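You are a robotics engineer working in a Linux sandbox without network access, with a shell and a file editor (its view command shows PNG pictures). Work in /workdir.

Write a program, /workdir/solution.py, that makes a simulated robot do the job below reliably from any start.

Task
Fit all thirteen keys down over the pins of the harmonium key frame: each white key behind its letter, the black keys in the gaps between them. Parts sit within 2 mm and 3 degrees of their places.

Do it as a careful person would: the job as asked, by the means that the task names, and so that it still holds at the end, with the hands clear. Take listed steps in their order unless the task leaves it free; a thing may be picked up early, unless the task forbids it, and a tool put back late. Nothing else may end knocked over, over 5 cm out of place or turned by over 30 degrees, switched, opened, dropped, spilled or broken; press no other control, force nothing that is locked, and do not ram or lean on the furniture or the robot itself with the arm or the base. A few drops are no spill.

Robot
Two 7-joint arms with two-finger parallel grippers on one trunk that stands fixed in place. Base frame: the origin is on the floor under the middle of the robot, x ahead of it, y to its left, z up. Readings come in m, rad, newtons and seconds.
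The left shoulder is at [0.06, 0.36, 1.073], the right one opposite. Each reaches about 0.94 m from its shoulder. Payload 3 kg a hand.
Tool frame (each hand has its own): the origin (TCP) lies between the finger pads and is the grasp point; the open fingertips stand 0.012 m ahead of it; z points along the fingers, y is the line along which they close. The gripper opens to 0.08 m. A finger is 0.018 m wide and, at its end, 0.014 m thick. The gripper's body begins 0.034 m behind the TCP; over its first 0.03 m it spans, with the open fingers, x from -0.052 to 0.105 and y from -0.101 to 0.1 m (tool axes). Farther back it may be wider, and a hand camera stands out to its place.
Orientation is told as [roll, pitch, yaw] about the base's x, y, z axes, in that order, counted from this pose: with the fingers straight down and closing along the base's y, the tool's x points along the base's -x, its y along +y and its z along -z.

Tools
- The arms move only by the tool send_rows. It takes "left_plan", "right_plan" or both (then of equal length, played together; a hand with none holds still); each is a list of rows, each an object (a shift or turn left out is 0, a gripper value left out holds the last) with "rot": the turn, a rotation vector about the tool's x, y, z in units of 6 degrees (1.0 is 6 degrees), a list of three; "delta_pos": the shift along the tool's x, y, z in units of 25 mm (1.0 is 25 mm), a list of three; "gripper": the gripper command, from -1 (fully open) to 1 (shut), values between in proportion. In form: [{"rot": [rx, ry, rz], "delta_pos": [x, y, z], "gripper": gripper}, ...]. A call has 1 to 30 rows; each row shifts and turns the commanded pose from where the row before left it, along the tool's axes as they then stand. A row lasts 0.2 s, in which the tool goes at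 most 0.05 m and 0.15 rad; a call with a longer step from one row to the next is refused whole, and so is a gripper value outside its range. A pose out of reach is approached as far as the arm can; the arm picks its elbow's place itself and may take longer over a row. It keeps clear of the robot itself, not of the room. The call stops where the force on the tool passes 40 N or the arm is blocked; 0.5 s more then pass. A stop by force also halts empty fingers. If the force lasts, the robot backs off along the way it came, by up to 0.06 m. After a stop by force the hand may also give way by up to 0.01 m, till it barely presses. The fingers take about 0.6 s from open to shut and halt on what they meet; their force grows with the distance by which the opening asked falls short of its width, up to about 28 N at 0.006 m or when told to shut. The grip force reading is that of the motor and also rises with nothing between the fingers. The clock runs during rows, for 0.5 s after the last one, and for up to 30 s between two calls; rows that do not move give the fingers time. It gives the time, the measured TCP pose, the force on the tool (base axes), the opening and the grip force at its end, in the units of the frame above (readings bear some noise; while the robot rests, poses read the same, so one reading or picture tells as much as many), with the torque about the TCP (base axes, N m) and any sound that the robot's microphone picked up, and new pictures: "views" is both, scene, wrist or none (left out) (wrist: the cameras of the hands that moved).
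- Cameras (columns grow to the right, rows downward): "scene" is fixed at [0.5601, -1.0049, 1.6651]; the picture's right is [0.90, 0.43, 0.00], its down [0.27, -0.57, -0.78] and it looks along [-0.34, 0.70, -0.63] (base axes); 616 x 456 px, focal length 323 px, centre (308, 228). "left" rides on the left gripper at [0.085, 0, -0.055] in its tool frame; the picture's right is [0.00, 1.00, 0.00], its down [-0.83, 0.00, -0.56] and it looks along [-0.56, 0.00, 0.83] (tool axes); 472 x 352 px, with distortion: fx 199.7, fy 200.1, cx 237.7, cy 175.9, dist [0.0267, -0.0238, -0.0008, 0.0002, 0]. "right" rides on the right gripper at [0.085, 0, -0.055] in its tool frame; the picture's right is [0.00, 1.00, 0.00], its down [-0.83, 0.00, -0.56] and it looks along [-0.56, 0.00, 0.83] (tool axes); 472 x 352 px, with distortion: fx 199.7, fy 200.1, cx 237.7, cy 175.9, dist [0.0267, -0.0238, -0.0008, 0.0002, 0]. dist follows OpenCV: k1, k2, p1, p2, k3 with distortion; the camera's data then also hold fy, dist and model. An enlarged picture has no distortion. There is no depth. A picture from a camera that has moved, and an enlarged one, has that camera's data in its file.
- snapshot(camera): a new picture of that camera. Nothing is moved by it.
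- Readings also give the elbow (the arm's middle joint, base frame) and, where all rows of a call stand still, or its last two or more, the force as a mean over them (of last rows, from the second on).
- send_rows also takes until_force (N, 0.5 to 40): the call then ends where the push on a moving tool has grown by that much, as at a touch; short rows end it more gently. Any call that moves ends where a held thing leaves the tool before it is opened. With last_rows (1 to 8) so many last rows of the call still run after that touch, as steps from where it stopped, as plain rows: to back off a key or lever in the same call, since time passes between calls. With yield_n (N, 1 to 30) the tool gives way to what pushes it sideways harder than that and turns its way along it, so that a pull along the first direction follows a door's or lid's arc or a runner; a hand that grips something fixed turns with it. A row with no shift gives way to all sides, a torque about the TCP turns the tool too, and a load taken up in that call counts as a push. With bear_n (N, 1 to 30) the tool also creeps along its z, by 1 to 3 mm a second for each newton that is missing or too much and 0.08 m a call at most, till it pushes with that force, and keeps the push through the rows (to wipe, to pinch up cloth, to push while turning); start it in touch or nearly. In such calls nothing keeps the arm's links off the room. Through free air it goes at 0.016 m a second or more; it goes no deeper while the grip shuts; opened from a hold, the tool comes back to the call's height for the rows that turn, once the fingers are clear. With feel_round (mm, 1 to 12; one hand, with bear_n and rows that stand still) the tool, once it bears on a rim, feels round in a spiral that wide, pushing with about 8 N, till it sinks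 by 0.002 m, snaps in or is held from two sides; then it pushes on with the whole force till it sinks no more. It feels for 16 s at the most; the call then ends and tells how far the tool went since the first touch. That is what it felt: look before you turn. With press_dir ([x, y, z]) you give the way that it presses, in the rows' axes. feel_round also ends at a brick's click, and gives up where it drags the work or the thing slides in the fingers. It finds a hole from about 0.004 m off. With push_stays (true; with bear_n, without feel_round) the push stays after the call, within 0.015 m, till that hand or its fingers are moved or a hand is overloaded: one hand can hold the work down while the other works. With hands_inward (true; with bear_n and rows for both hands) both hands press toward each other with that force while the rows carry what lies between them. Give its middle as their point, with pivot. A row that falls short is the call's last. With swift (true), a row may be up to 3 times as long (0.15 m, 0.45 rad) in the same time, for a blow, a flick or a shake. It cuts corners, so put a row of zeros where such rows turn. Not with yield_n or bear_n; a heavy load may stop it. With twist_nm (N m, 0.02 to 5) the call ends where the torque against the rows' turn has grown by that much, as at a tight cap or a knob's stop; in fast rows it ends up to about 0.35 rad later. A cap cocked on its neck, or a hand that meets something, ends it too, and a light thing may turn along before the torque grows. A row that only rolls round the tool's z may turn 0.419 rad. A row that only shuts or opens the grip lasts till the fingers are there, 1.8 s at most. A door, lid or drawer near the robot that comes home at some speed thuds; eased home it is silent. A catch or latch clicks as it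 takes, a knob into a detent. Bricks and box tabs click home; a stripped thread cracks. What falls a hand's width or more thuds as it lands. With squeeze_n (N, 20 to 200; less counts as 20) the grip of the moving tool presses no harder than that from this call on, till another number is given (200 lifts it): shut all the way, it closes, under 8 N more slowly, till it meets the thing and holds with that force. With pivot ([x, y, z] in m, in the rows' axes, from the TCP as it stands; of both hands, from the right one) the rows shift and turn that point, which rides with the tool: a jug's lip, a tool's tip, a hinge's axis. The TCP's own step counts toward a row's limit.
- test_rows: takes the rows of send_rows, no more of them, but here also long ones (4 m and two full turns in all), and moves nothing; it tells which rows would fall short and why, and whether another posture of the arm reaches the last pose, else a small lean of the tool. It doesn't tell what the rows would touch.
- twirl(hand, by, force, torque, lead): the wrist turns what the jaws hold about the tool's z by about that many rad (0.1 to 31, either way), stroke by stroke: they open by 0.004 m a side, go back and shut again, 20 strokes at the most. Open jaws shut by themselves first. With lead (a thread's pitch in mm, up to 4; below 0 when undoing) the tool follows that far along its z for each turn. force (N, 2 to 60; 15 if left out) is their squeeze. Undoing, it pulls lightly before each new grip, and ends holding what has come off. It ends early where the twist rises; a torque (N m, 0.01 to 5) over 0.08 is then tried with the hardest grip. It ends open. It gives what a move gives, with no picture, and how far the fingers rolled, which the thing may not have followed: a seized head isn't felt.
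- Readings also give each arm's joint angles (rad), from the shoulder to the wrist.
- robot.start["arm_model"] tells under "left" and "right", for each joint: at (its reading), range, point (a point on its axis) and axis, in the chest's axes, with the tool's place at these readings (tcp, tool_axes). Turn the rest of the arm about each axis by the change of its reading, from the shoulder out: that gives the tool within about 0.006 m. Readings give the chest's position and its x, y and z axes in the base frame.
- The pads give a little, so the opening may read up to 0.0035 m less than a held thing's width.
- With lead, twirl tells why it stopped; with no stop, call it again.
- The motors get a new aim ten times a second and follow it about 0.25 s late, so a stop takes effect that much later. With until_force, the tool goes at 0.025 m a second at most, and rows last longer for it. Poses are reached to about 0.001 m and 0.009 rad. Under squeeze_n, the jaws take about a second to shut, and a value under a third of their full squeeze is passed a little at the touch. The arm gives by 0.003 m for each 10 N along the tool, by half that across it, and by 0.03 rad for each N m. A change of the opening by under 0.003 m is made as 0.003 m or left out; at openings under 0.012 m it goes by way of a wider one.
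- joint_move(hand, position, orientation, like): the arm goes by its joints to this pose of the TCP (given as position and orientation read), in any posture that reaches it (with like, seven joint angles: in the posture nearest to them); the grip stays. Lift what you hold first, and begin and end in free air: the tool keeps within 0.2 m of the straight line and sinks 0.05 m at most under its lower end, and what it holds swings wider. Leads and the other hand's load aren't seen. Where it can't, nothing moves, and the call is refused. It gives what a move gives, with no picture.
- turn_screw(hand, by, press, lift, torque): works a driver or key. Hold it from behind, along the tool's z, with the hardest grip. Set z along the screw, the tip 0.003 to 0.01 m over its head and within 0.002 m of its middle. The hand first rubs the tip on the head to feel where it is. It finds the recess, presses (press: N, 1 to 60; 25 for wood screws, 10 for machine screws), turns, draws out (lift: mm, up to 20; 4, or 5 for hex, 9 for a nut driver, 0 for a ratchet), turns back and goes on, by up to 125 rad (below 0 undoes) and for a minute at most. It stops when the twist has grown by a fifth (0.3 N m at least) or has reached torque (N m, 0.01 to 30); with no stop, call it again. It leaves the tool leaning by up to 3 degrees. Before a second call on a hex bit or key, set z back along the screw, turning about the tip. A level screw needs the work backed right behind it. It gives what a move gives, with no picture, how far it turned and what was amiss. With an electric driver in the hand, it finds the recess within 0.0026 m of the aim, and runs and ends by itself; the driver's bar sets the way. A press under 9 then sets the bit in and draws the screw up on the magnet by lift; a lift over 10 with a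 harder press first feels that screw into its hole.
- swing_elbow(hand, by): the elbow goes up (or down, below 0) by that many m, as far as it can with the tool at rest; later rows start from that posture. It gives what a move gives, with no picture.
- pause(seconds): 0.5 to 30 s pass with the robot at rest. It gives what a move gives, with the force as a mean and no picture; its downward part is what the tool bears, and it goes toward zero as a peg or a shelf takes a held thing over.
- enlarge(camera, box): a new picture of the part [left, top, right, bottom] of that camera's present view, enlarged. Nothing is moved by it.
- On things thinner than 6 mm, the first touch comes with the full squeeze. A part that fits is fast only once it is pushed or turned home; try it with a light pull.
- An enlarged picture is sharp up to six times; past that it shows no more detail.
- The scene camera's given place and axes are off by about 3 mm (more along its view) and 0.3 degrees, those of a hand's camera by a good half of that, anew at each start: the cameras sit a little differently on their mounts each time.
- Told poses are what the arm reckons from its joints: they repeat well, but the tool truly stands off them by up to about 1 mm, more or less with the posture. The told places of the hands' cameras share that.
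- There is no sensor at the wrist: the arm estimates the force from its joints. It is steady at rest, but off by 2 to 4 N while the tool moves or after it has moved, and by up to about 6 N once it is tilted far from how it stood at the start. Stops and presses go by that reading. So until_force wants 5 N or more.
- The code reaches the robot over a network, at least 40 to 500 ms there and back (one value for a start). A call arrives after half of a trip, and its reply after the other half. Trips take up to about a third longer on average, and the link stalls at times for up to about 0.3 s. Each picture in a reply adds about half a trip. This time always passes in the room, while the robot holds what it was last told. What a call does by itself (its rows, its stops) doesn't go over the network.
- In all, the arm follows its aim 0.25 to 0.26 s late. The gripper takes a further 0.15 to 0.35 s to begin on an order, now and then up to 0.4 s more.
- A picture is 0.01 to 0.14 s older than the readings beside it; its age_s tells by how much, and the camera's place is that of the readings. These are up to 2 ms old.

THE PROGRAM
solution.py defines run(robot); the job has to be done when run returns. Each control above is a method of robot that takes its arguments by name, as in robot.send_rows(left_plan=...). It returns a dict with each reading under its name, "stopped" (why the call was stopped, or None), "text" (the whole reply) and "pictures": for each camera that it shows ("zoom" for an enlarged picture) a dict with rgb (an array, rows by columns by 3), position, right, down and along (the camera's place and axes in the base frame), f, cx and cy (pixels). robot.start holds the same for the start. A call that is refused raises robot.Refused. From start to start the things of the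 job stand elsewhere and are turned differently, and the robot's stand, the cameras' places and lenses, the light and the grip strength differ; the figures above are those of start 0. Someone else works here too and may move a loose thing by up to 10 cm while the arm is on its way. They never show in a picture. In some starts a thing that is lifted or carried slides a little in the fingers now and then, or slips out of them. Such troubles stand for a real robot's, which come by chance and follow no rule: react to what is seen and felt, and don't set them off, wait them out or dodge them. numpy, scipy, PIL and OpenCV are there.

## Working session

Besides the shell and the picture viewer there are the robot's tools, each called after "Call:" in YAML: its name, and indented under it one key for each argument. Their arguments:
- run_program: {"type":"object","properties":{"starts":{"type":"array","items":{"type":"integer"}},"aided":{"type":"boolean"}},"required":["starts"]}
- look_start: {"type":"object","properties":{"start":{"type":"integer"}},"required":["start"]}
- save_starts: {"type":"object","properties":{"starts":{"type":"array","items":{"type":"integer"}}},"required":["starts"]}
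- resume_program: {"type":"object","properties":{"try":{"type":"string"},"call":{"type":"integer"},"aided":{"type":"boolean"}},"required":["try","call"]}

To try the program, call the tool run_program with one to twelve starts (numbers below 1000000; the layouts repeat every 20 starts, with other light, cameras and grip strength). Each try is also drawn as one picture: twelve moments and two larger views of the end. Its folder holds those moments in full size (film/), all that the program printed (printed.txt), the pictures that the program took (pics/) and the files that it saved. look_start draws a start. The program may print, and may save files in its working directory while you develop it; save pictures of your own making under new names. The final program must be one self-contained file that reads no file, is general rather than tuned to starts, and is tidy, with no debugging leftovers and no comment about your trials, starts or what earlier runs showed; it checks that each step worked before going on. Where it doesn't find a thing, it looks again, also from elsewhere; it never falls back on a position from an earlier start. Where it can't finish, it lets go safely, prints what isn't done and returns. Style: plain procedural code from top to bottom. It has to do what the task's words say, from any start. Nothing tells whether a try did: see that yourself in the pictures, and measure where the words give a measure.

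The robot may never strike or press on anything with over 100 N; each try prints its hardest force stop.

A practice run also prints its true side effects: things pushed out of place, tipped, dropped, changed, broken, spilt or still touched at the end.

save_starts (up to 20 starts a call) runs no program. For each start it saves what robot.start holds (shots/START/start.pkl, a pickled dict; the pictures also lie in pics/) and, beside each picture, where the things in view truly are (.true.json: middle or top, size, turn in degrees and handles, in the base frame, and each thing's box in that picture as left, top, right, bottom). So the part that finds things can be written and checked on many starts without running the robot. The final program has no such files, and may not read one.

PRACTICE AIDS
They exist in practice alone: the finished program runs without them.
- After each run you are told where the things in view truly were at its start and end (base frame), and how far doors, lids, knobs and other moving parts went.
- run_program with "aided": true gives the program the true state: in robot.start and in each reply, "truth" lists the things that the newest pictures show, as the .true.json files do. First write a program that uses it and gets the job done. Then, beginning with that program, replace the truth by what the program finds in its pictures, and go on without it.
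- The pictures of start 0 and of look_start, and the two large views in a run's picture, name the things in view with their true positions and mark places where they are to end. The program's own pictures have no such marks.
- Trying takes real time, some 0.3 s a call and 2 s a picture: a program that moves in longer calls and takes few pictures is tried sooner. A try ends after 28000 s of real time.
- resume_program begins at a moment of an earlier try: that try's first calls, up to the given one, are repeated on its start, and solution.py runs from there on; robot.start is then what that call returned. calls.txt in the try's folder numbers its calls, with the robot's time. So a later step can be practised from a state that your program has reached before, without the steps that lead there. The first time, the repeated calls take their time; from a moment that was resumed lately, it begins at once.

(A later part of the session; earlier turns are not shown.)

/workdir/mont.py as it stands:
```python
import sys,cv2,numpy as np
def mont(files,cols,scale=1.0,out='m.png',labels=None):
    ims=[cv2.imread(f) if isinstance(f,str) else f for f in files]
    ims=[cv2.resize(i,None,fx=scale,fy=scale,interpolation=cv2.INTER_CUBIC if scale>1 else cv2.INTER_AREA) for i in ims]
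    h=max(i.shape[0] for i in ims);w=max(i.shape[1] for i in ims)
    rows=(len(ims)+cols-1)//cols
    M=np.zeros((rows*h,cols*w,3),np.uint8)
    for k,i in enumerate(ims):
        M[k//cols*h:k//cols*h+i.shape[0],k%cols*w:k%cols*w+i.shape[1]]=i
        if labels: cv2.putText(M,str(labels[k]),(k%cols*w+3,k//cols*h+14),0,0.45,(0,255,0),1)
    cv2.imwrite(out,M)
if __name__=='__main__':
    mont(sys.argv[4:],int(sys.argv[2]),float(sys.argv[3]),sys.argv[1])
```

View /workdir/v/a.png

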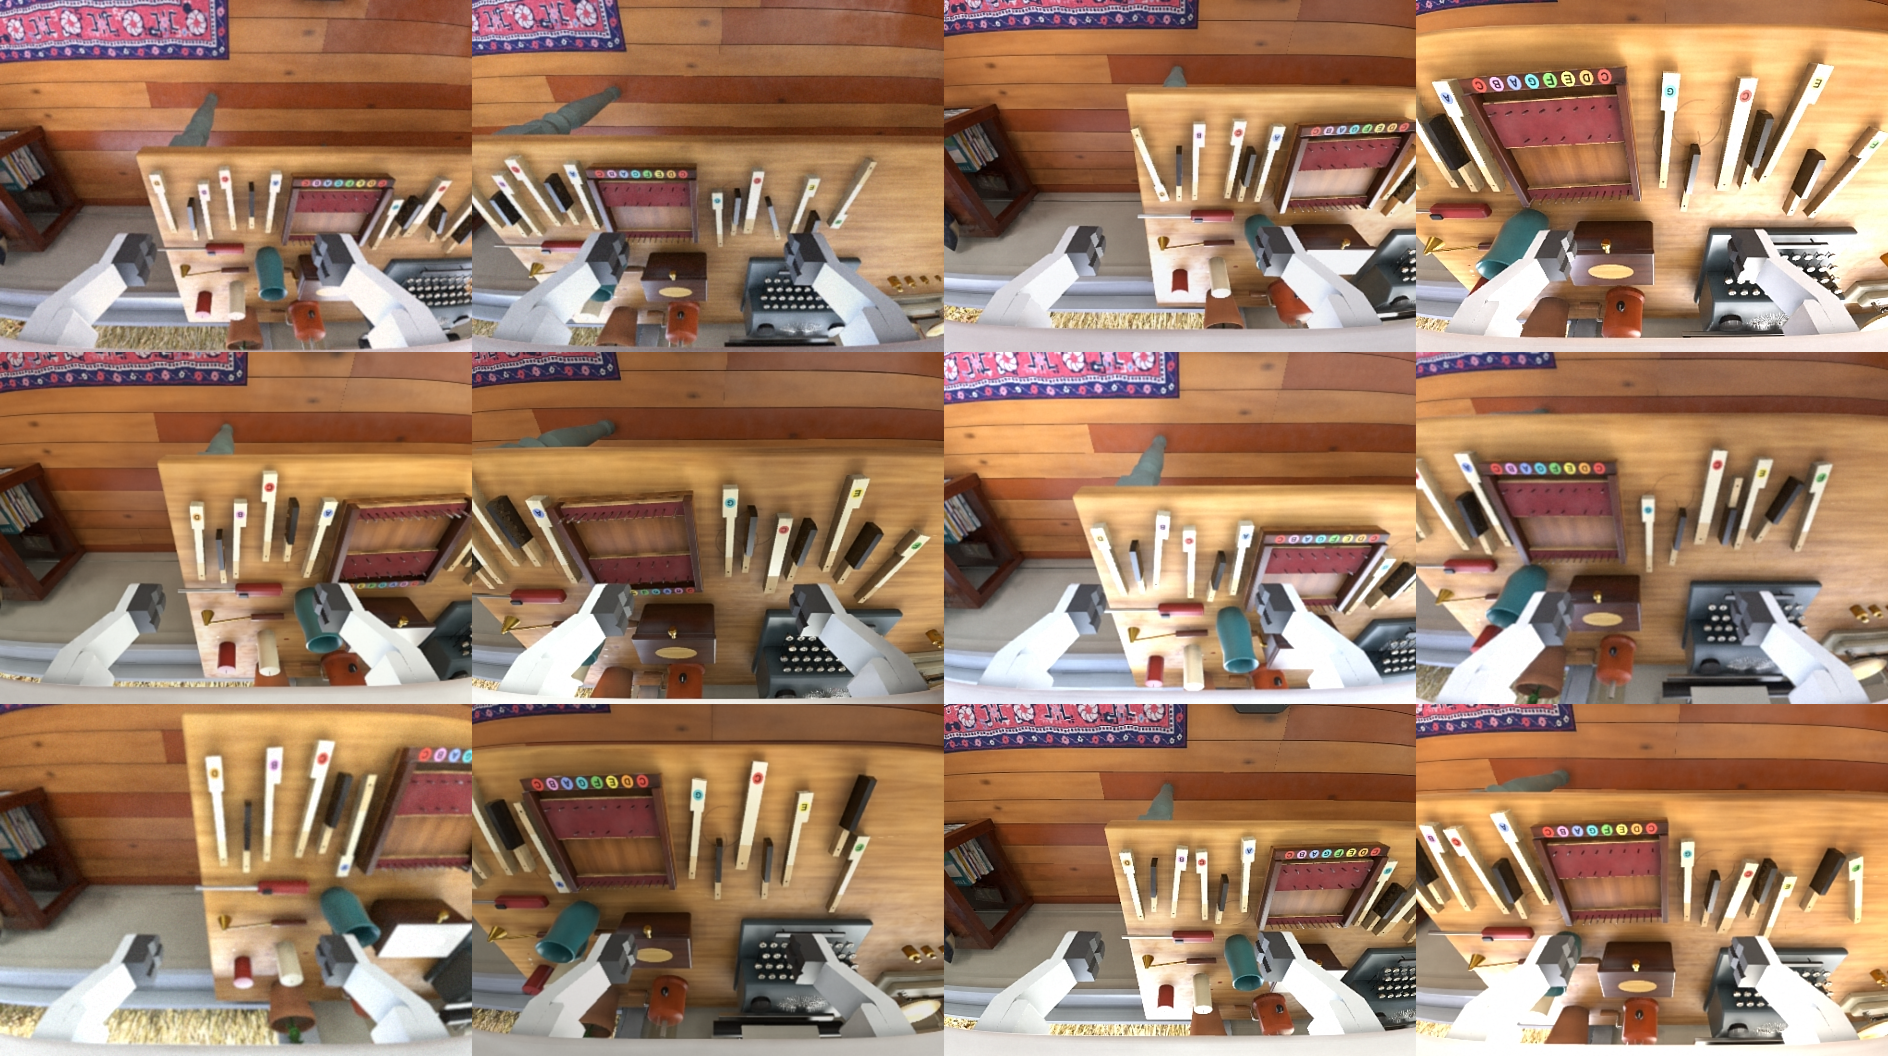

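```bash
cd /workdir; cat > base.py <<'E'
import numpy as np, cv2, pickle
from scipy.spatial.transform import Rotation as Rot
DOWN=np.diag([-1.0,1.0,-1.0])
S={}
def tool_axes(rpy): return Rot.from_euler('xyz',rpy).as_matrix()@DOWN
def pose(r,hand): return np.array(r[hand+'_position'],float),tool_axes(r[hand+'_orientation'])
def rows_to(p,R,q,Q,step=0.04,turn=0.14,grip=None):
    n=max(1,int(np.ceil(max(np.linalg.norm(q-p)/step,Rot.from_matrix(R.T@Q).magnitude()/turn))))
    rv=Rot.from_matrix(R.T@Q).as_rotvec()/n
    rows=[]
    for i in range(n):
        row={'delta_pos':list(map(float,R.T@(q-p)/n/0.025)),'rot':list(map(float,np.degrees(rv)/6))}
        if grip is not None: row['gripper']=grip
        rows.append(row); R=R@Rot.from_rotvec(rv).as_matrix()
    return rows
def go(robot,hand,q,rpy,grip=None,step=0.04,**kw):
    p,R=pose(S['r'],hand)
    rows=rows_to(p,R,np.array(q,float),tool_axes(rpy),grip=grip,step=step)
    for i in range(0,len(rows),30):
        r=robot.send_rows(**{hand+'_plan':rows[i:i+30]},views='none',**kw)
        S['r']=r
    print(hand,'->',np.round(q,4),np.round(rpy,3),'got',r[hand+'_position'],r[hand+'_orientation'],r['stopped'],r['time'])
    return r
def keep(name,r):
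    pickle.dump(r,open(name+'.pkl','wb'))
E
cat base.py > solution.py; cat >> solution.py <<'E'
def run(robot):
    S['r']=robot.start
    T=robot.start['truth']
    print(T)
    fx,fy=0.598,-0.044
    go(robot,'right',[0.45,-0.45,1.1],[0,0,0])
    go(robot,'left',[fx,fy,1.0],[0,0,0])
    r=robot.snapshot(camera='left'); print(r['text']); print(r.keys()); keep('a0',r)
    r=robot.enlarge(camera='left',box=[118,60,354,236]); print(r['text']); print({k:(v if k!='rgb' else v.shape) for k,v in r['pictures']['zoom'].items()}); keep('a1',r)
    r=go(robot,'left',[fx-0.10,fy,0.95],[0,0.59,0]); print(r['text'])
    r=robot.snapshot(camera='left'); keep('a2',r)
    r=robot.enlarge(camera='left',box=[118,60,354,236]); keep('a3',r)
    r=robot.enlarge(camera='left',box=[198,60,277,119]); keep('a4',r)
    print({k:(v if k!='rgb' else v.shape) for k,v in r['pictures']['zoom'].items()})
    r=robot.enlarge(camera='left',box=[100,100,200,300]); keep('a5',r)
    print({k:(v if k!='rgb' else v.shape) for k,v in r['pictures']['zoom'].items()})
    r=robot.enlarge(camera='left',box=[0,0,472,352]); keep('a6',r)
    print({k:(v if k!='rgb' else v.shape) for k,v in r['pictures']['zoom'].items()})
    r=go(robot,'left',[fx-0.05,0.2,0.95],[0,0.59,0])
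    r=robot.snapshot(camera='left'); keep('a7',r)
    r=robot.enlarge(camera='left',box=[118,60,354,236]); keep('a8',r)
E
```

```text
(no output)
```

Call:
run_program:
  starts: [0]
  aided: true

```text
start 0: the program ran to its end; ended at 9 s after 13 calls; force stops 0; side effects: none; picture: runs/003_start0/film.png
truly, at the start (base frame, m): harmonium key frame middle [0.598, -0.044, 0.826], turned -92.0 degrees; white low c key middle [0.626, -0.298, 0.81], turned -90.0 degrees; black key middle [0.713, 0.146, 0.816], turned -92.0 degrees; white d key middle [0.591, -0.456, 0.81], turned -90.0 degrees; black key middle [0.649, -0.251, 0.816], turned -91.0 degrees; white e key middle [0.637, 0.308, 0.81], turned -89.0 degrees; white f key middle [0.697, 0.408, 0.81], turned -77.0 degrees; black key middle [0.645, 0.343, 0.816], turned -90.0 degrees; white g key middle [0.612, 0.106, 0.81], turned -90.0 degrees; black key middle [0.587, -0.394, 0.816], turned -102.0 degrees; white a key middle [0.602, -0.204, 0.81], turned -94.0 degrees; black key middle [0.639, 0.245, 0.816], turned -75.0 degrees; white b key middle [0.627, -0.341, 0.81], turned -90.0 degrees; white high c key middle [0.666, 0.185, 0.81], turned -92.0 degrees; lighter trigger middle [0.775, -0.352, 0.83], slid to -0.0 (shut 0.0, open 0.003); long gas lighter middle [0.775, -0.384, 0.812], turned -90.0 degrees
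truly, at the end (base frame, m): harmonium key frame middle [0.598, -0.044, 0.826], turned -92.0 degrees; white low c key middle [0.626, -0.298, 0.81], turned -90.0 degrees; black key middle [0.713, 0.146, 0.816], turned -92.0 degrees; white d key middle [0.591, -0.456, 0.81], turned -90.0 degrees; black key middle [0.649, -0.251, 0.816], turned -91.0 degrees; white e key middle [0.637, 0.308, 0.81], turned -89.0 degrees; white f key middle [0.697, 0.408, 0.81], turned -77.0 degrees; black key middle [0.645, 0.343, 0.816], turned -90.0 degrees; white g key middle [0.612, 0.106, 0.81], turned -90.0 degrees; black key middle [0.587, -0.394, 0.816], turned -102.0 degrees; white a key middle [0.602, -0.204, 0.81], turned -94.0 degrees; black key middle [0.639, 0.245, 0.816], turned -75.0 degrees; white b key middle [0.627, -0.341, 0.81], turned -90.0 degrees; white high c key middle [0.666, 0.185, 0.81], turned -92.0 degrees; typewriter stop key middle [0.882, 0.258, 0.848], slid to -0.0 (shut 0.0, open 0.012); typewriter comma key middle [0.882, 0.285, 0.848], slid to -0.0 (shut 0.0, open 0.012)
truly, parts that move: lighter trigger slides from 0 (shut) to 3 (open) mm: -0 at the start, -0 to -0 on the way, -0 at the end; music box lid turns from 0 (shut) to 100 (open) degrees: -0 at the start, -0 to -0 on the way, -0 at the end; typewriter stop key slides from 0 (shut) to 12 (open) mm: -0 at the start, -0 to -0 on the way, -0 at the end; typewriter comma key slides from 0 (shut) to 12 (open) mm: -0 at the start, -0 to -0 on the way, -0 at the end
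ighter', 'centre': [0.775, -0.384, 0.812], 'size': [0.253, 0.03, 0.024], 'yaw': -90.0, 'tilt': 0, 'foot_top_z': [0.8, 0.824], 'handles': [[0.775, -0.3, 0.812]]}]
right -> [ 0.45 -0.45  1.1 ] [0 0 0] got [0.45, -0.4509, 1.0998] [0.004, 0.0, 0.0] None 1.6
left -> [ 0.598 -0.044  1.   ] [0 0 0] got [0.5978, -0.0445, 1.0] [0.002, 0.004, -0.002] None 3.4
taken
dict_keys(['stopped', 'text', 'taken', 'truth', 'pictures'])
2.01 times; it has an f, cx and cy of its own
{'position': array([ 0.5127, -0.0448,  1.0545]), 'right': array([0.0033, 1.    , 0.001 ]), 'down': array([ 0.8268, -0.0033,  0.5624]), 'along': array([ 0.5624, -0.0011, -0.8268]), 'f': 401.0, 'cx': 239.3, 'cy': 230.4, 'age_s': 0.023, 'rgb': (351, 472, 3)}
left -> [ 0.498 -0.044  0.95 ] [0.   0.59 0.  ] got [0.498, -0.0437, 0.9492] [-0.004, 0.59, -0.003] None 5.4
time: 5.4
left_position: [0.498, -0.0437, 0.9492]
left_orientation: [-0.004, 0.59, -0.003]
left_ft_force: [-0.1, 0.5, -0.5]
left_ft_torque: [-0.01, -0.22, -0.04]
left_width: 0.0801
left_grip_force: 0.0
left_joint angles: [0.436, 0.572, 0.243, 1.574, 0.225, 1.485, 0.597]
left_elbow: [0.2679, 0.2409, 1.2949]
right_position: [0.4503, -0.4502, 1.1003]
right_orientation: [0.0, 0.0, -0.002]
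right_ft_force: [-0.5, 2.1, 0.6]
right_ft_torque: [-0.1, 0.05, 0.1]
right_width: 0.0801
right_grip_force: 0.1
right_joint angles: [-0.045, -0.482, -0.162, 2.473, -0.082, 1.147, -0.155]
right_elbow: [-0.015, -0.3699, 1.3913]
left joints allow a turn about the tool's z of: [4.887, -1.571]
chest position: [0.0001, 0.0001, 1.073]
chest axes: [[1.0, 0.0, -0.0001], [0.0, 1.0, 0.0], [0.0001, 0.0, 1.0]]
{'position': array([ 0.4576, -0.0437,  1.0426]), 'right': array([ 0.0045,  1.    , -0.0029]), 'down': array([ 1.    , -0.0045,  0.0102]), 'along': array([ 0.0102, -0.0029, -1.    ]), 'f': 1197.2, 'cx': 237.0, 'cy': 688.8, 'age_s': 0.036, 'rgb': (351, 472, 3)}
{'position': array([ 0.4576, -0.0437,  1.0426]), 'right': array([ 0.0045,  1.    , -0.0029]), 'down': array([ 1.    , -0.0045,  0.0102]), 'along': array([ 0.0102, -0.0029, -1.    ]), 'f': 352.5, 'cx': 390.1, 'cy': 132.9, 'age_s': 0.043, 'rgb': (351, 472, 3)}
{'position': array([ 0.4576, -0.0437,  1.0426]), 'right': array([ 0.0044,  1.    , -0.0028]), 'down': array([ 1.    , -0.0044,  0.0104]), 'along': array([ 0.0104, -0.0029, -1.    ]), 'f': 178.1, 'cx': 240.0, 'cy': 173.6, 'age_s': 0.026, 'rgb': (351, 472, 3)}
left -> [0.548 0.2   0.95 ] [0.   0.59 0.  ] got [0.5472, 0.2002, 0.9508] [0.005, 0.586, 0.004] None 8.4
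```

```bash
cd /workdir; ls -R runs/003_start0 | head -60; cat runs/003_start0/calls.txt; python3 mont.py v/a.png 3 1.3 runs/003_start0/pics/*_{left,zoom}*.png
```

```text
runs/003_start0:
a0.pkl
a1.pkl
a2.pkl
a3.pkl
a4.pkl
a5.pkl
a6.pkl
a7.pkl
a8.pkl
calls.txt
film
film.png
pics
printed.txt
solution.py

runs/003_start0/film:
00_0s.png
01_0s.png
02_0s.png
03_5s.png
04_5s.png
05_5s.png
06_5s.png
07_5s.png
08_5s.png
09_9s.png
10_9s.png
11_9s.png

runs/003_start0/pics:
000_left.json
000_left.png
000_right.json
000_right.png
000_scene.json
000_scene.png
003_left.json
003_left.png
004_zoom.json
004_zoom.png
007_left.json
007_left.png
008_zoom.json
008_zoom.png
009_zoom.json
009_zoom.png
010_zoom.json
010_zoom.png
011_zoom.json
011_zoom.png
013_left.json
013_left.png
014_zoom.json
014_zoom.png
1 1.6 s send_rows
2 3.4 s send_rows
3 3.5 s snapshot
4 3.6 s enlarge
5 5.4 s send_rows
6 5.5 s snapshot
7 5.7 s enlarge
8 5.8 s enlarge
9 6.0 s enlarge
10 6.1 s enlarge
11 8.4 s send_rows
12 8.5 s snapshot
13 8.6 s enlarge
```

View /workdir/v/a.png

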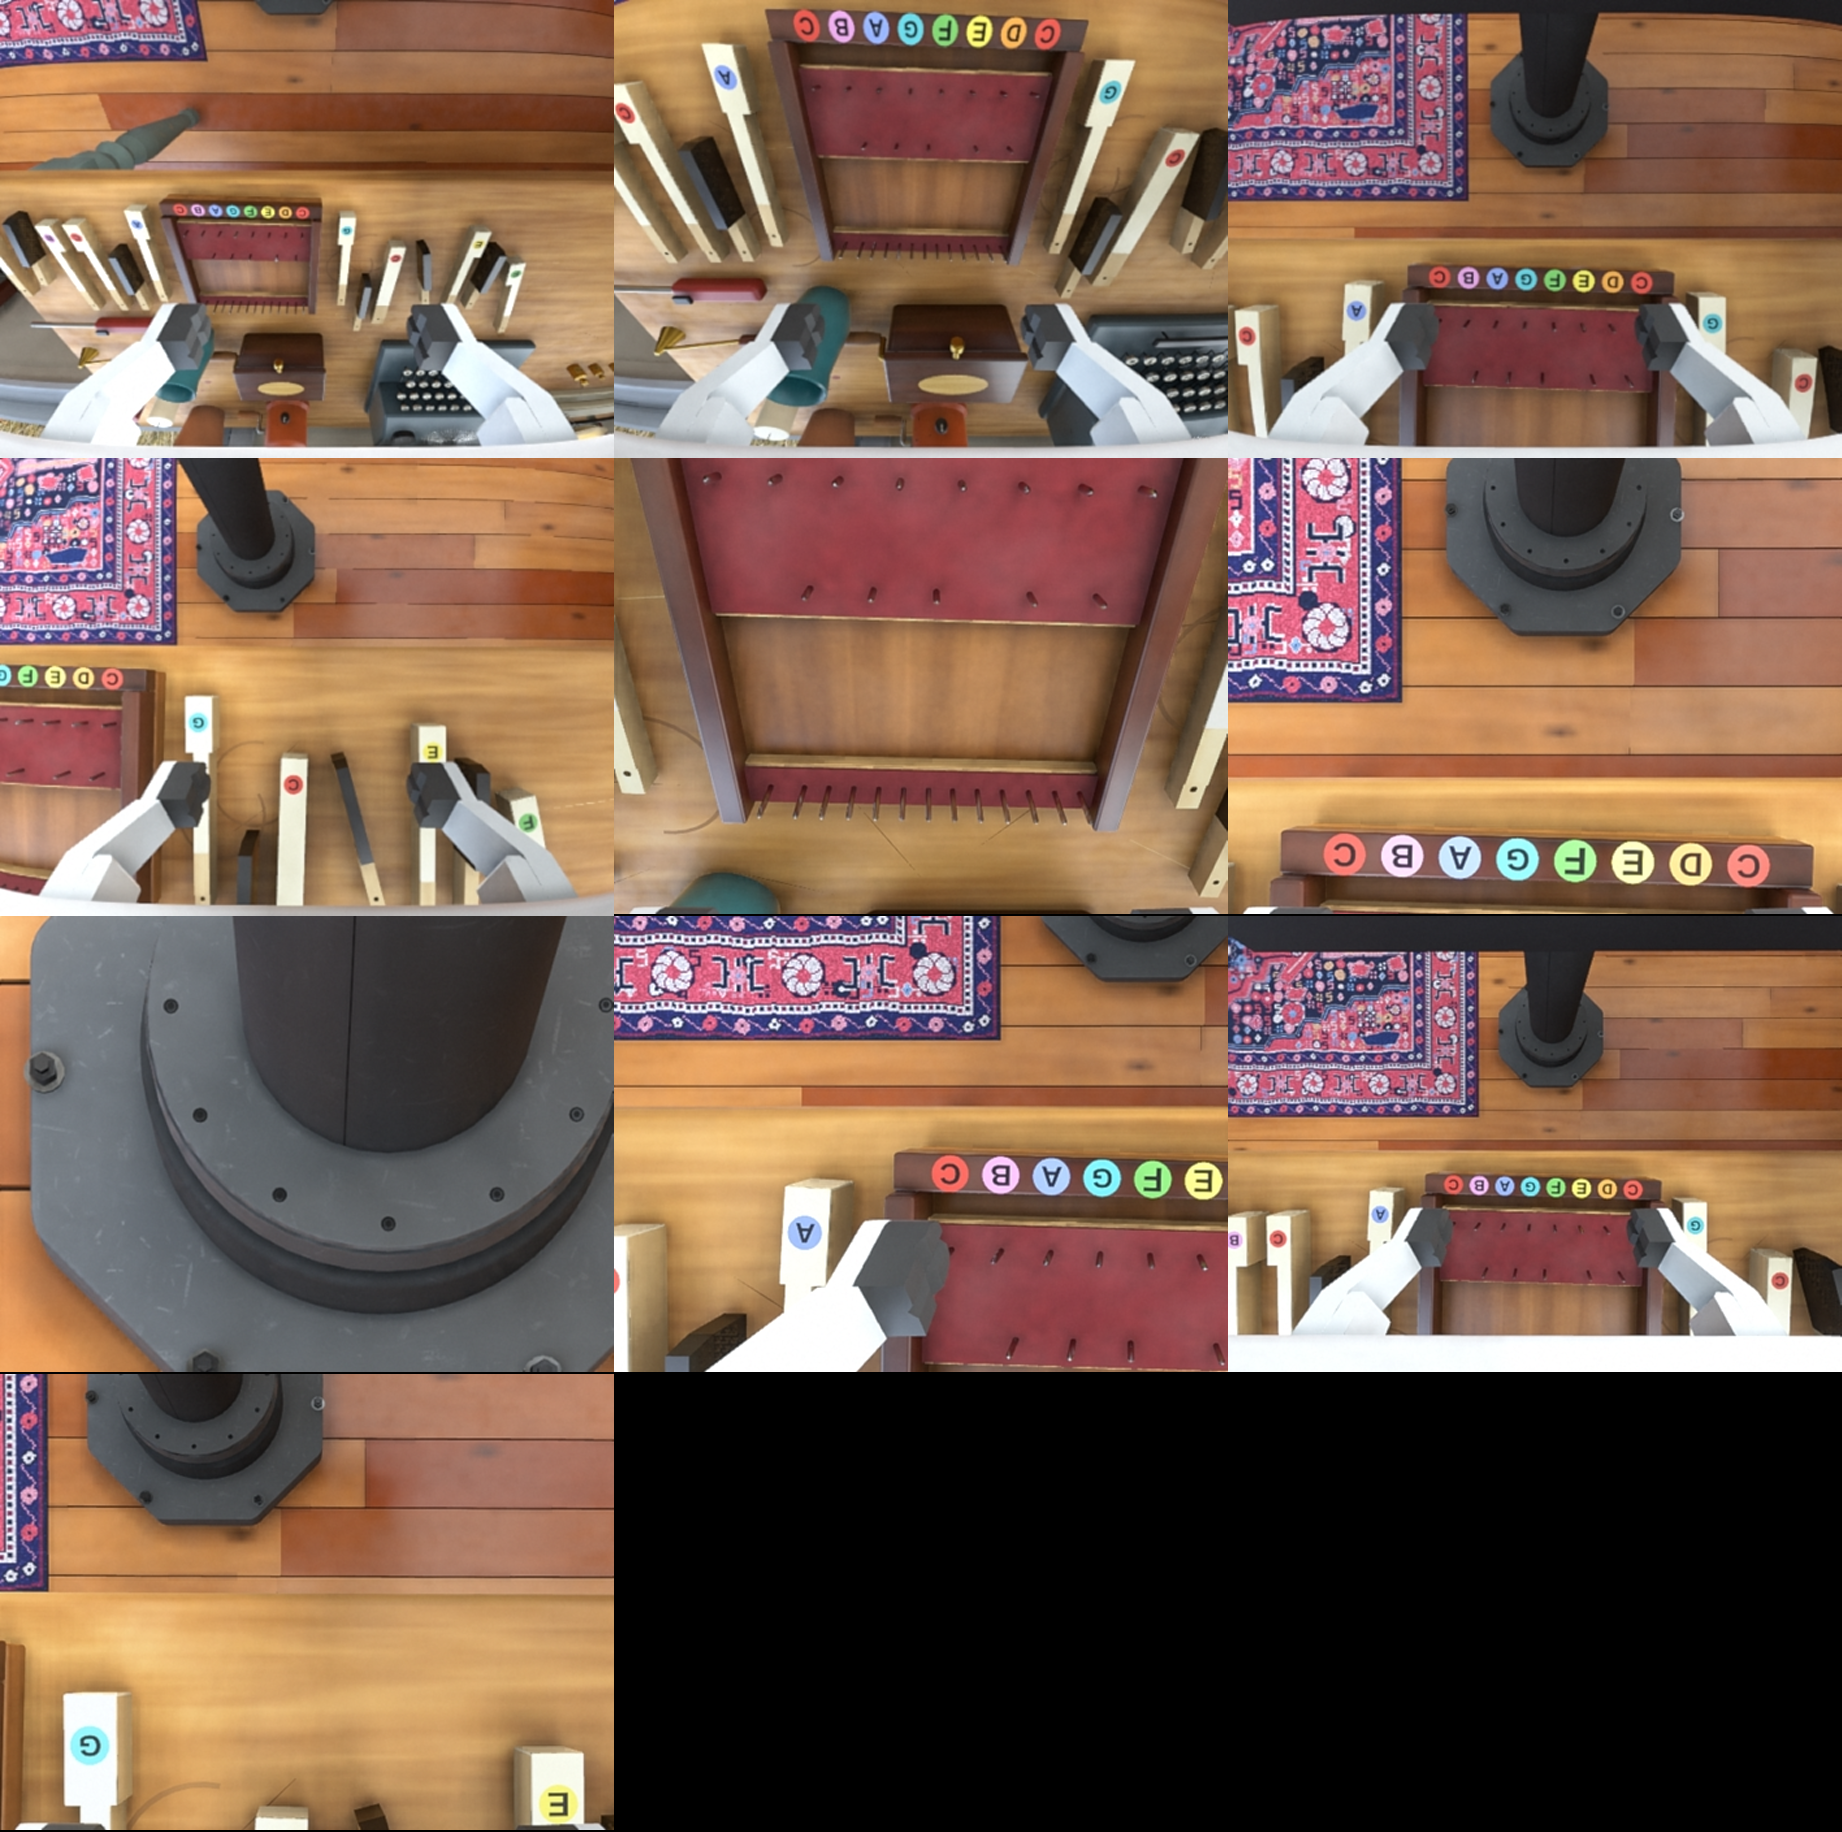

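View /workdir/runs/003_start0/film.png

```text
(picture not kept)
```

```bash
cd /workdir; cat >> base.py <<'E'
def project(c,P):
    d=np.atleast_2d(P)-c['position']
    x=d@c['right']/(d@c['along']); y=d@c['down']/(d@c['along'])
    if 'dist' in c:
        k1,k2,p1,p2,k3=c['dist']; r2=x*x+y*y; g=1+k1*r2+k2*r2*r2
        x,y=x*g+2*p1*x*y+p2*(r2+2*x*x),y*g+p1*(r2+2*y*y)+2*p2*x*y
    return np.stack([c['cx']+c['f']*x,c['cy']+c.get('fy',c['f'])*y],-1)
def tiles(robot,hand,name,box,z):
    out=[robot.snapshot(camera=hand)['pictures'][hand]]
    w,h=472/z,352/z
    nx=int(np.ceil((box[2]-box[0])/w/0.95)); ny=int(np.ceil((box[3]-box[1])/h/0.95))
    for y in np.linspace(box[1],box[3]-h,ny):
        for x in np.linspace(box[0],box[2]-w,nx):
            out.append(robot.enlarge(camera=hand,box=[float(x),float(y),float(x+w),float(y+h)])['pictures']['zoom'])
    keep(name,out)
def tiles_at(robot,hand,name,lo,hi,z):
    c=robot.snapshot(camera=hand)['pictures'][hand]
    P=np.array([[x,y,zz] for x in (lo[0],hi[0]) for y in (lo[1],hi[1]) for zz in (lo[2],hi[2])])
    u=project(c,P)
    a=np.clip(u.min(0),0,[472,352]); b=np.clip(u.max(0),0,[472,352])
    tiles(robot,hand,name,[a[0],a[1],b[0],b[1]],z)
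E
cat base.py > solution.py; cat >> solution.py <<'E'
def run(robot):
    S['r']=robot.start
    fx,fy=0.598,-0.044
    lo,hi=[fx-0.115,fy-0.115,0.8],[fx+0.115,fy+0.115,0.853]
    go(robot,'right',[0.45,-0.45,1.1],[0,0,0])
    go(robot,'left',[fx+0.05,fy,0.98],[0,0.3,0])
    tiles_at(robot,'left','f1',lo,hi,4)
    go(robot,'left',[fx-0.08,fy,0.93],[0,-0.2,0])
    tiles_at(robot,'left','f2',lo,hi,4)
    go(robot,'left',[fx,fy+0.09,0.95],[0,-0.2,-np.pi/2])
    tiles_at(robot,'left','f3',lo,hi,4)
    go(robot,'left',[0.68,0.2,0.98],[0,0.3,0])
    tiles_at(robot,'left','k1',[0.5,0.08,0.8],[0.79,0.33,0.83],4)
    go(robot,'left',[0.70,0.37,0.98],[0,0.3,0])
    tiles_at(robot,'left','k2',[0.53,0.28,0.8],[0.80,0.45,0.83],4)
    go(robot,'right',[0.66,-0.25,0.98],[0,0.3,0])
    tiles_at(robot,'right','k3',[0.49,-0.36,0.8],[0.73,-0.18,0.83],4)
    go(robot,'right',[0.65,-0.40,0.98],[0,0.3,0])
    tiles_at(robot,'right','k4',[0.48,-0.48,0.8],[0.73,-0.32,0.83],4)
    go(robot,'right',[0.45,-0.45,1.1],[0,0,0])
    go(robot,'left',[0.60,0.106,0.9],[0,0,0],grip=0.2)
    tiles(robot,'left','g0',[118,0,354,352],2)
    go(robot,'left',[0.60,0.106,0.822],[0,0,0],step=0.02)
    r=robot.send_rows(left_plan=[{'gripper':1}],squeeze_n=28); print(r['text']); S['r']=r
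    tiles(robot,'left','g1',[118,0,354,352],2)
    go(robot,'left',[0.60,0.106,1.05],[0,0,0])
    tiles(robot,'left','g2',[118,0,354,352],2)
    go(robot,'left',[0.50,0.0,1.15],[-1.3,0,0])
    r=go(robot,'right',[0.5,-0.20,1.10],[1.57,0,0])
    tiles_at(robot,'right','u1',[0.40,-0.02,1.13],[0.62,0.02,1.17],4)
    go(robot,'right',[0.45,-0.45,1.1],[0,0,0])
    go(robot,'left',[0.60,0.106,1.05],[0,0,0])
    go(robot,'left',[0.60,0.106,0.823],[0,0,0],step=0.02)
    r=robot.send_rows(left_plan=[{'gripper':0.2}]);S['r']=r
    go(robot,'left',[0.60,0.106,1.0],[0,0,0])
E
```

```text
(no output)
```

Call:
run_program:
  starts: [0]
  aided: true

```text
start 0: the program ran to its end; ended at 59 s after 120 calls; force stops 0; side effects: none; picture: runs/004_start0/film.png
truly, at the start (base frame, m): harmonium key frame middle [0.598, -0.044, 0.826], turned -92.0 degrees; white low c key middle [0.626, -0.298, 0.81], turned -90.0 degrees; black key middle [0.713, 0.146, 0.816], turned -92.0 degrees; white d key middle [0.591, -0.456, 0.81], turned -90.0 degrees; black key middle [0.649, -0.251, 0.816], turned -91.0 degrees; white e key middle [0.637, 0.308, 0.81], turned -89.0 degrees; white f key middle [0.697, 0.408, 0.81], turned -77.0 degrees; black key middle [0.645, 0.343, 0.816], turned -90.0 degrees; white g key middle [0.612, 0.106, 0.81], turned -90.0 degrees; black key middle [0.587, -0.394, 0.816], turned -102.0 degrees; white a key middle [0.602, -0.204, 0.81], turned -94.0 degrees; black key middle [0.639, 0.245, 0.816], turned -75.0 degrees; white b key middle [0.627, -0.341, 0.81], turned -90.0 degrees; white high c key middle [0.666, 0.185, 0.81], turned -92.0 degrees; lighter trigger middle [0.775, -0.352, 0.83], slid to -0.0 (shut 0.0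, open 0.003); long gas lighter middle [0.775, -0.384, 0.812], turned -90.0 degrees
truly, at the end (base frame, m): harmonium key frame middle [0.598, -0.044, 0.826], turned -92.0 degrees; white low c key middle [0.626, -0.298, 0.81], turned -90.0 degrees; black key middle [0.713, 0.146, 0.816], turned -92.0 degrees; white d key middle [0.591, -0.456, 0.81], turned -90.0 degrees; black key middle [0.649, -0.251, 0.816], turned -91.0 degrees; white e key middle [0.637, 0.308, 0.81], turned -89.0 degrees; white f key middle [0.697, 0.408, 0.81], turned -77.0 degrees; black key middle [0.645, 0.343, 0.816], turned -90.0 degrees; white g key middle [0.612, 0.104, 0.81], turned -90.0 degrees; black key middle [0.587, -0.394, 0.816], turned -102.0 degrees; white a key middle [0.602, -0.204, 0.81], turned -94.0 degrees; black key middle [0.639, 0.245, 0.816], turned -75.0 degrees; white b key middle [0.627, -0.341, 0.81], turned -90.0 degrees; white high c key middle [0.666, 0.185, 0.81], turned -92.0 degrees; music box lid middle [0.867, -0.005, 0.882], turned to -0.0 degrees (shut 0.0, open 100.0); walnut music box middle [0.87, -0.005, 0.837], turned -90.0 degrees
truly, parts that move: lighter trigger slides from 0 (shut) to 3 (open) mm: -0 at the start, -0 to -0 on the way, -0 at the end; music box lid turns from 0 (shut) to 100 (open) degrees: -0 at the start, -0 to -0 on the way, -0 at the end; typewriter stop key slides from 0 (shut) to 12 (open) mm: -0 at the start, -0 to -0 on the way, -0 at the end; typewriter comma key slides from 0 (shut) to 12 (open) mm: -0 at the start, -0 to -0 on the way, -0 at the end; typewriter space bar slides from 0 (shut) to 10 (open) mm: -0 at the start, -0 to -0 on the way, -0 at the end; typewriter B key slides from 0 (shut) to 12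 (open) mm: -0 at the start, -0 to -0 on the way, -0 at the end
9] [0.0, 0.298, -0.002] None 4.4
left -> [ 0.518 -0.044  0.93 ] [ 0.  -0.2  0. ] got [0.5187, -0.0432, 0.9294] [0.0, -0.196, -0.002] None 8.2
left -> [0.598 0.046 0.95 ] [ 0.    -0.2   -1.571] got [0.5972, 0.0455, 0.9503] [0.0, -0.197, -1.567] None 13.1
left -> [0.68 0.2  0.98] [0.  0.3 0. ] got [0.6796, 0.2008, 0.9797] [0.0, 0.3, 0.005] None 17.9
left -> [0.7  0.37 0.98] [0.  0.3 0. ] got [0.7007, 0.3696, 0.9796] [-0.005, 0.3, -0.002] None 21.5
right -> [ 0.66 -0.25  0.98] [0.  0.3 0. ] got [0.6598, -0.2492, 0.9807] [0.0, 0.3, -0.001] None 24.8
right -> [ 0.65 -0.4   0.98] [0.  0.3 0. ] got [0.6503, -0.4011, 0.9795] [0.003, 0.299, 0.0] None 27.3
right -> [ 0.45 -0.45  1.1 ] [0 0 0] got [0.4497, -0.4496, 1.0992] [0.0, 0.001, 0.002] None 30.3
left -> [0.6   0.106 0.9  ] [0 0 0] got [0.599, 0.1061, 0.9008] [0.004, -0.003, -0.005] None 32.5
left -> [0.6   0.106 0.822] [0 0 0] got [0.5999, 0.1061, 0.8219] [-0.005, -0.002, 0.003] None 35.0
time: 36.2
left_position: [0.5999, 0.1062, 0.822]
left_orientation: [-0.005, -0.002, 0.003]
left_ft_force: [-0.1, -0.9, 0.6]
left_mean force: [-0.24, -0.99, 0.74]
left_ft_torque: [0.08, -0.01, -0.14]
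left_width: 0.0123
left_grip_force: 28.0
left_joint angles: [0.361, 0.524, 0.077, 2.042, -0.063, 0.572, 0.485]
left_elbow: [0.272, 0.2729, 1.3052]
right_position: [0.4503, -0.4492, 1.1001]
right_orientation: [-0.001, 0.002, 0.004]
right_ft_force: [-2.6, 0.6, 0.5]
right_mean force: [-2.61, 0.55, 0.43]
right_ft_torque: [0.02, -0.17, -0.05]
right_width: 0.0801
right_grip_force: 0.1
right_joint angles: [-0.086, -0.478, -0.124, 2.473, -0.066, 1.145, -0.171]
right_elbow: [-0.0129, -0.364, 1.3911]
left joints allow a turn about the tool's z of: [4.712, -2.269]
chest position: [-0.0, 0.0001, 1.073]
chest axes: [[1.0, 0.0, 0.0], [0.0, 1.0, 0.0], [0.0, 0.0, 1.0]]
left -> [0.6   0.106 1.05 ] [0 0 0] got [0.6, 0.1064, 1.0501] [0.002, 0.0, -0.005] None 39.0
left -> [0.5  0.   1.15] [-1.3  0.   0. ] got [0.5004, -0.001, 1.1507] [-1.305, 0.001, 0.005] None 42.6
right -> [ 0.5 -0.2  1.1] [1.57 0.   0.  ] got [0.5004, -0.1999, 1.1004] [1.571, -0.003, 0.0] None 45.6
right -> [ 0.45 -0.45  1.1 ] [0 0 0] got [0.4501, -0.4498, 1.101] [-0.007, 0.004, -0.002] None 49.3
left -> [0.6   0.106 1.05 ] [0 0 0] got [0.599, 0.1062, 1.0514] [-0.002, -0.004, 0.004] None 52.7
left -> [0.6   0.106 0.823] [0 0 0] got [0.5999, 0.1068, 0.8231] [0.0, -0.002, -0.005] None 55.7
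left -> [0.6   0.106 1.   ] [0 0 0] got [0.5997, 0.1059, 0.9998] [0.0, 0.002, 0.0] None 58.5
```

```bash
cd /workdir; cat > vis.py <<'E'
import numpy as np,cv2,pickle
from base import project
def load(f): return pickle.load(open(f,'rb'))
def stitch(ps,z=4):
    c0=ps[1]; f=c0['f']
    x0=min(-p['cx']*f/p['f'] for p in ps[1:]); y0=min(-p['cy']*f/p['f'] for p in ps[1:])
    x1=max((472-p['cx'])*f/p['f'] for p in ps[1:]); y1=max((351-p['cy'])*f/p['f'] for p in ps[1:])
    W,H=int(x1-x0),int(y1-y0)
    out=np.zeros((H,W,3),np.uint8)
    for p in ps[1:]:
        s=f/p['f']; M=np.array([[s,0,-x0-p['cx']*s],[0,s,-y0-p['cy']*s]])
        w=cv2.warpAffine(p['rgb'],M,(W,H),flags=cv2.INTER_CUBIC,borderMode=cv2.BORDER_REPLICATE); m=cv2.warpAffine(np.ones(p['rgb'].shape[:2],np.uint8),M,(W,H),flags=cv2.INTER_NEAREST)>0
        out[m]=w[m]
    return dict(position=c0['position'],right=c0['right'],down=c0['down'],along=c0['along'],f=f,cx=-x0,cy=-y0,rgb=out)
def save(n,rgb): cv2.imwrite(n,rgb[...,::-1])
def ortho(c,z,x0,x1,y0,y1,res):
    xs=np.arange(x0,x1,res); ys=np.arange(y0,y1,res)
    X,Y=np.meshgrid(xs,ys,indexing='ij')
    u=project(c,np.stack([X.ravel(),Y.ravel(),np.full(X.size,z)],1)).reshape(*X.shape,2).astype(np.float32)
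    return cv2.remap(c['rgb'],u[...,0],u[...,1],cv2.INTER_LINEAR)
E
python3 - <<'E'
from vis import *
for n in 'f1 f2 f3 k1 k2 k3 k4 g0 g1 g2 u1'.split():
    c=stitch(load(f'runs/004_start0/{n}.pkl')); save(f'v/{n}.png',c['rgb']); print(n,c['rgb'].shape,c['position'],c['f'])
E
```

```text
f1 (910, 1086, 3) [ 0.5825 -0.0449  1.0586] 788.7
f2 (736, 1509, 3) [ 0.4245 -0.0433  0.967 ] 795.1
f3 (681, 1295, 3) [0.5965 0.1395 0.9877] 802.8
k1 (995, 1072, 3) [0.6143 0.2002 1.0575] 791.2
k2 (971, 730, 3) [0.6355 0.3695 1.0574] 799.5
k3 (890, 769, 3) [ 0.5945 -0.2491  1.0571] 793.6
k4 (923, 694, 3) [ 0.5851 -0.4005  1.0565] 801.1
g0 (703, 474, 3) [0.5136 0.106  0.9558] 399.5
g1 (703, 474, 3) [0.5146 0.1059 0.877 ] 399.5
g2 (703, 474, 3) [0.5148 0.1061 1.1056] 399.5
u1 (722, 472, 3) [ 0.4153 -0.2547  1.0994] 796.9
```

View /workdir/v/f1.png

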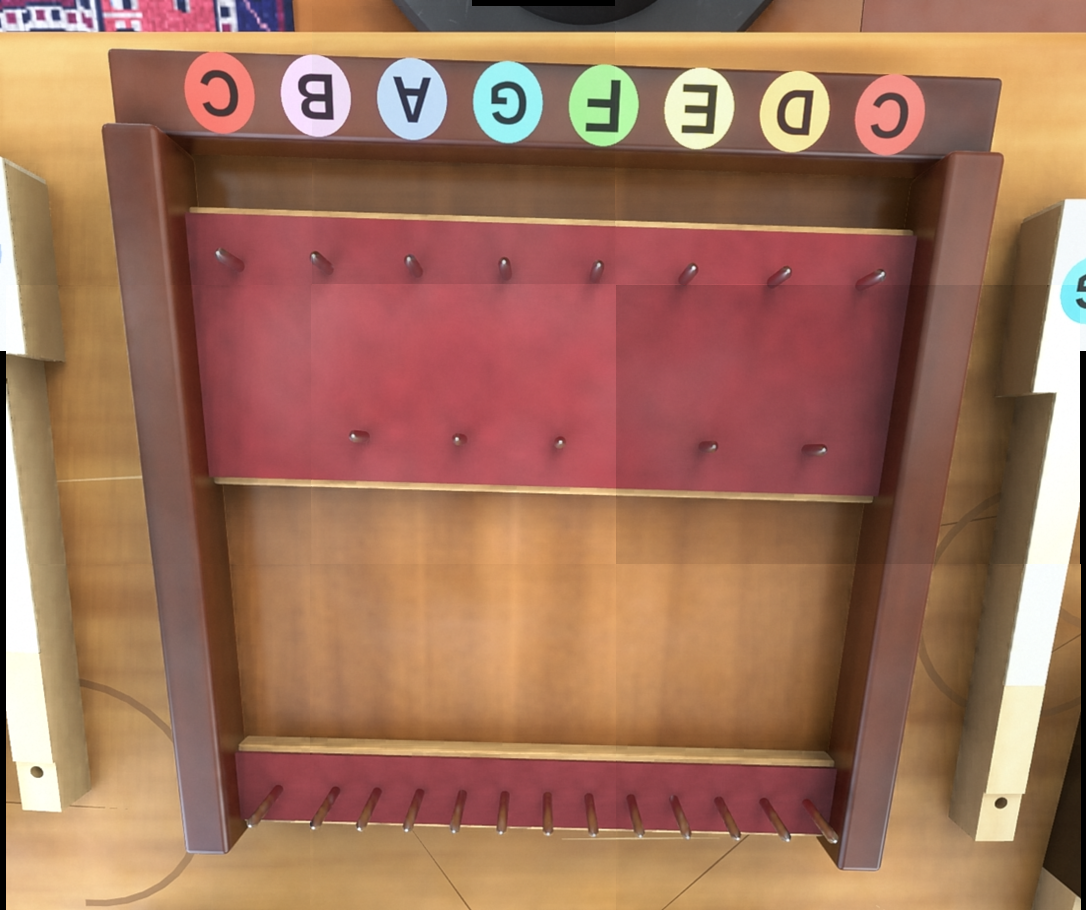

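View /workdir/v/f2.png

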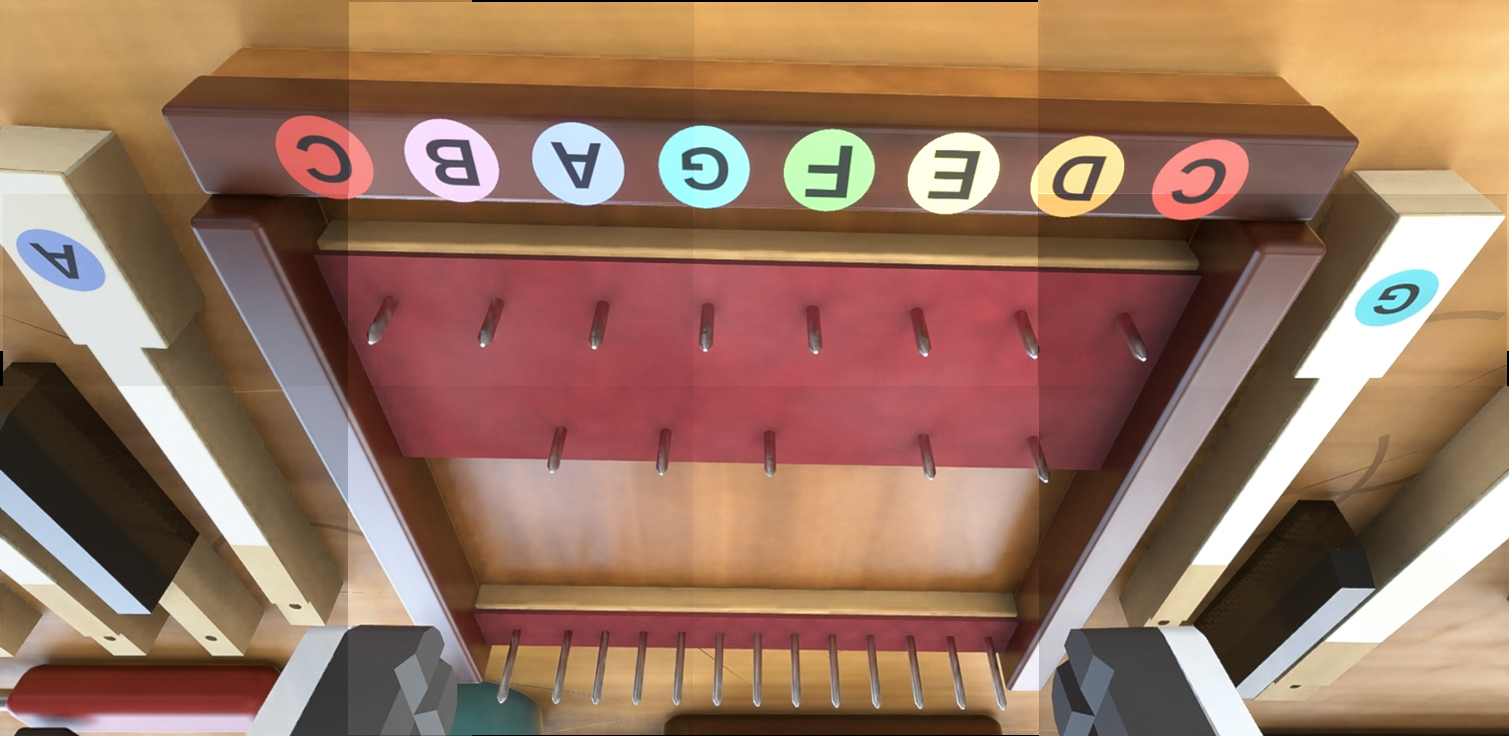

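View /workdir/v/f3.png

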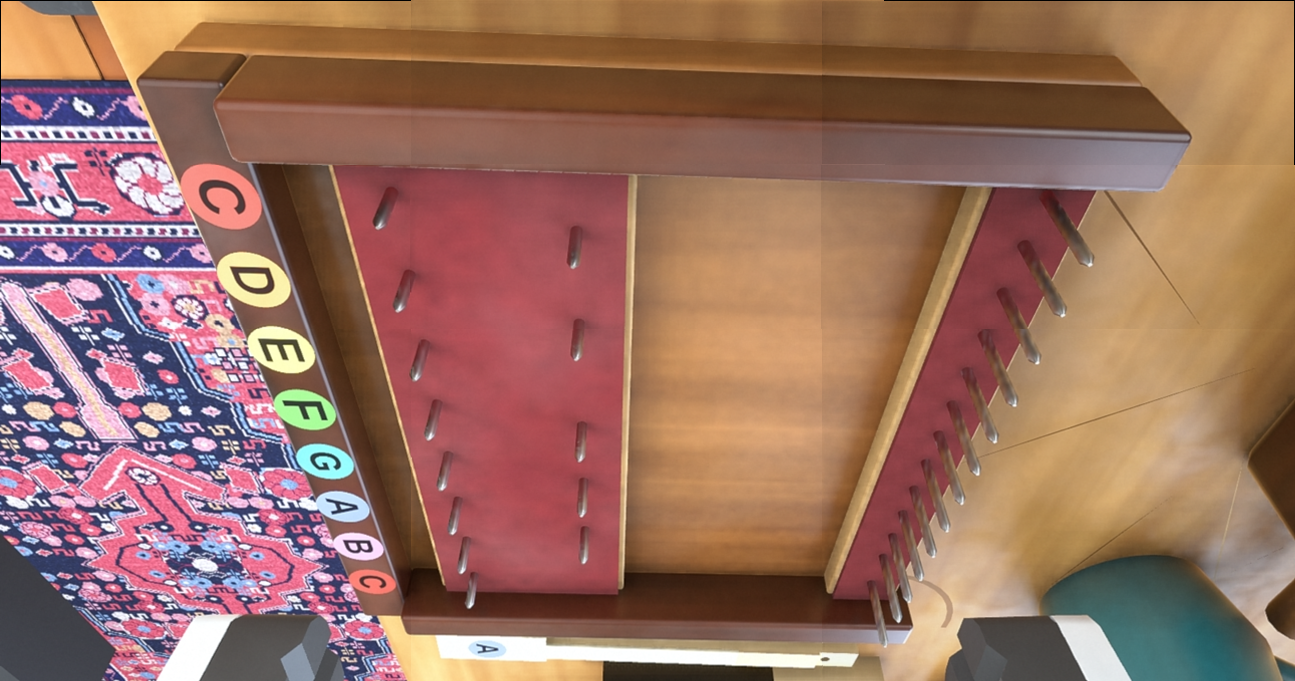

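View /workdir/v/u1.png

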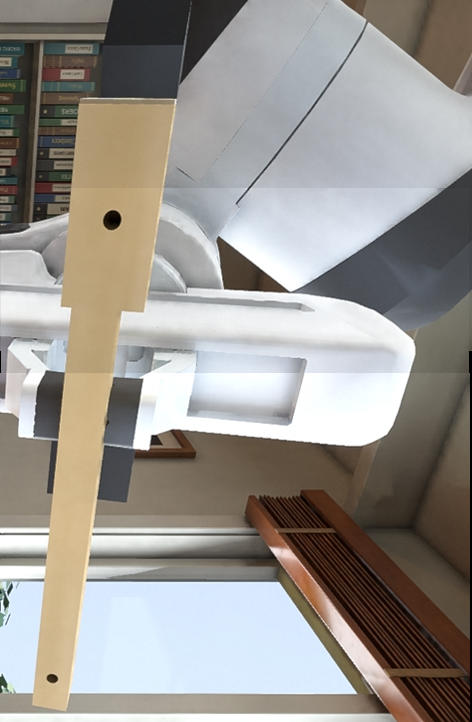

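```bash
cd /workdir; python3 mont.py v/a.png 2 1 v/k1.png v/k2.png v/k3.png v/k4.png;  python3 mont.py v/b.png 3 1 v/g0.png v/g1.png v/g2.png
```

```text
(no output)
```

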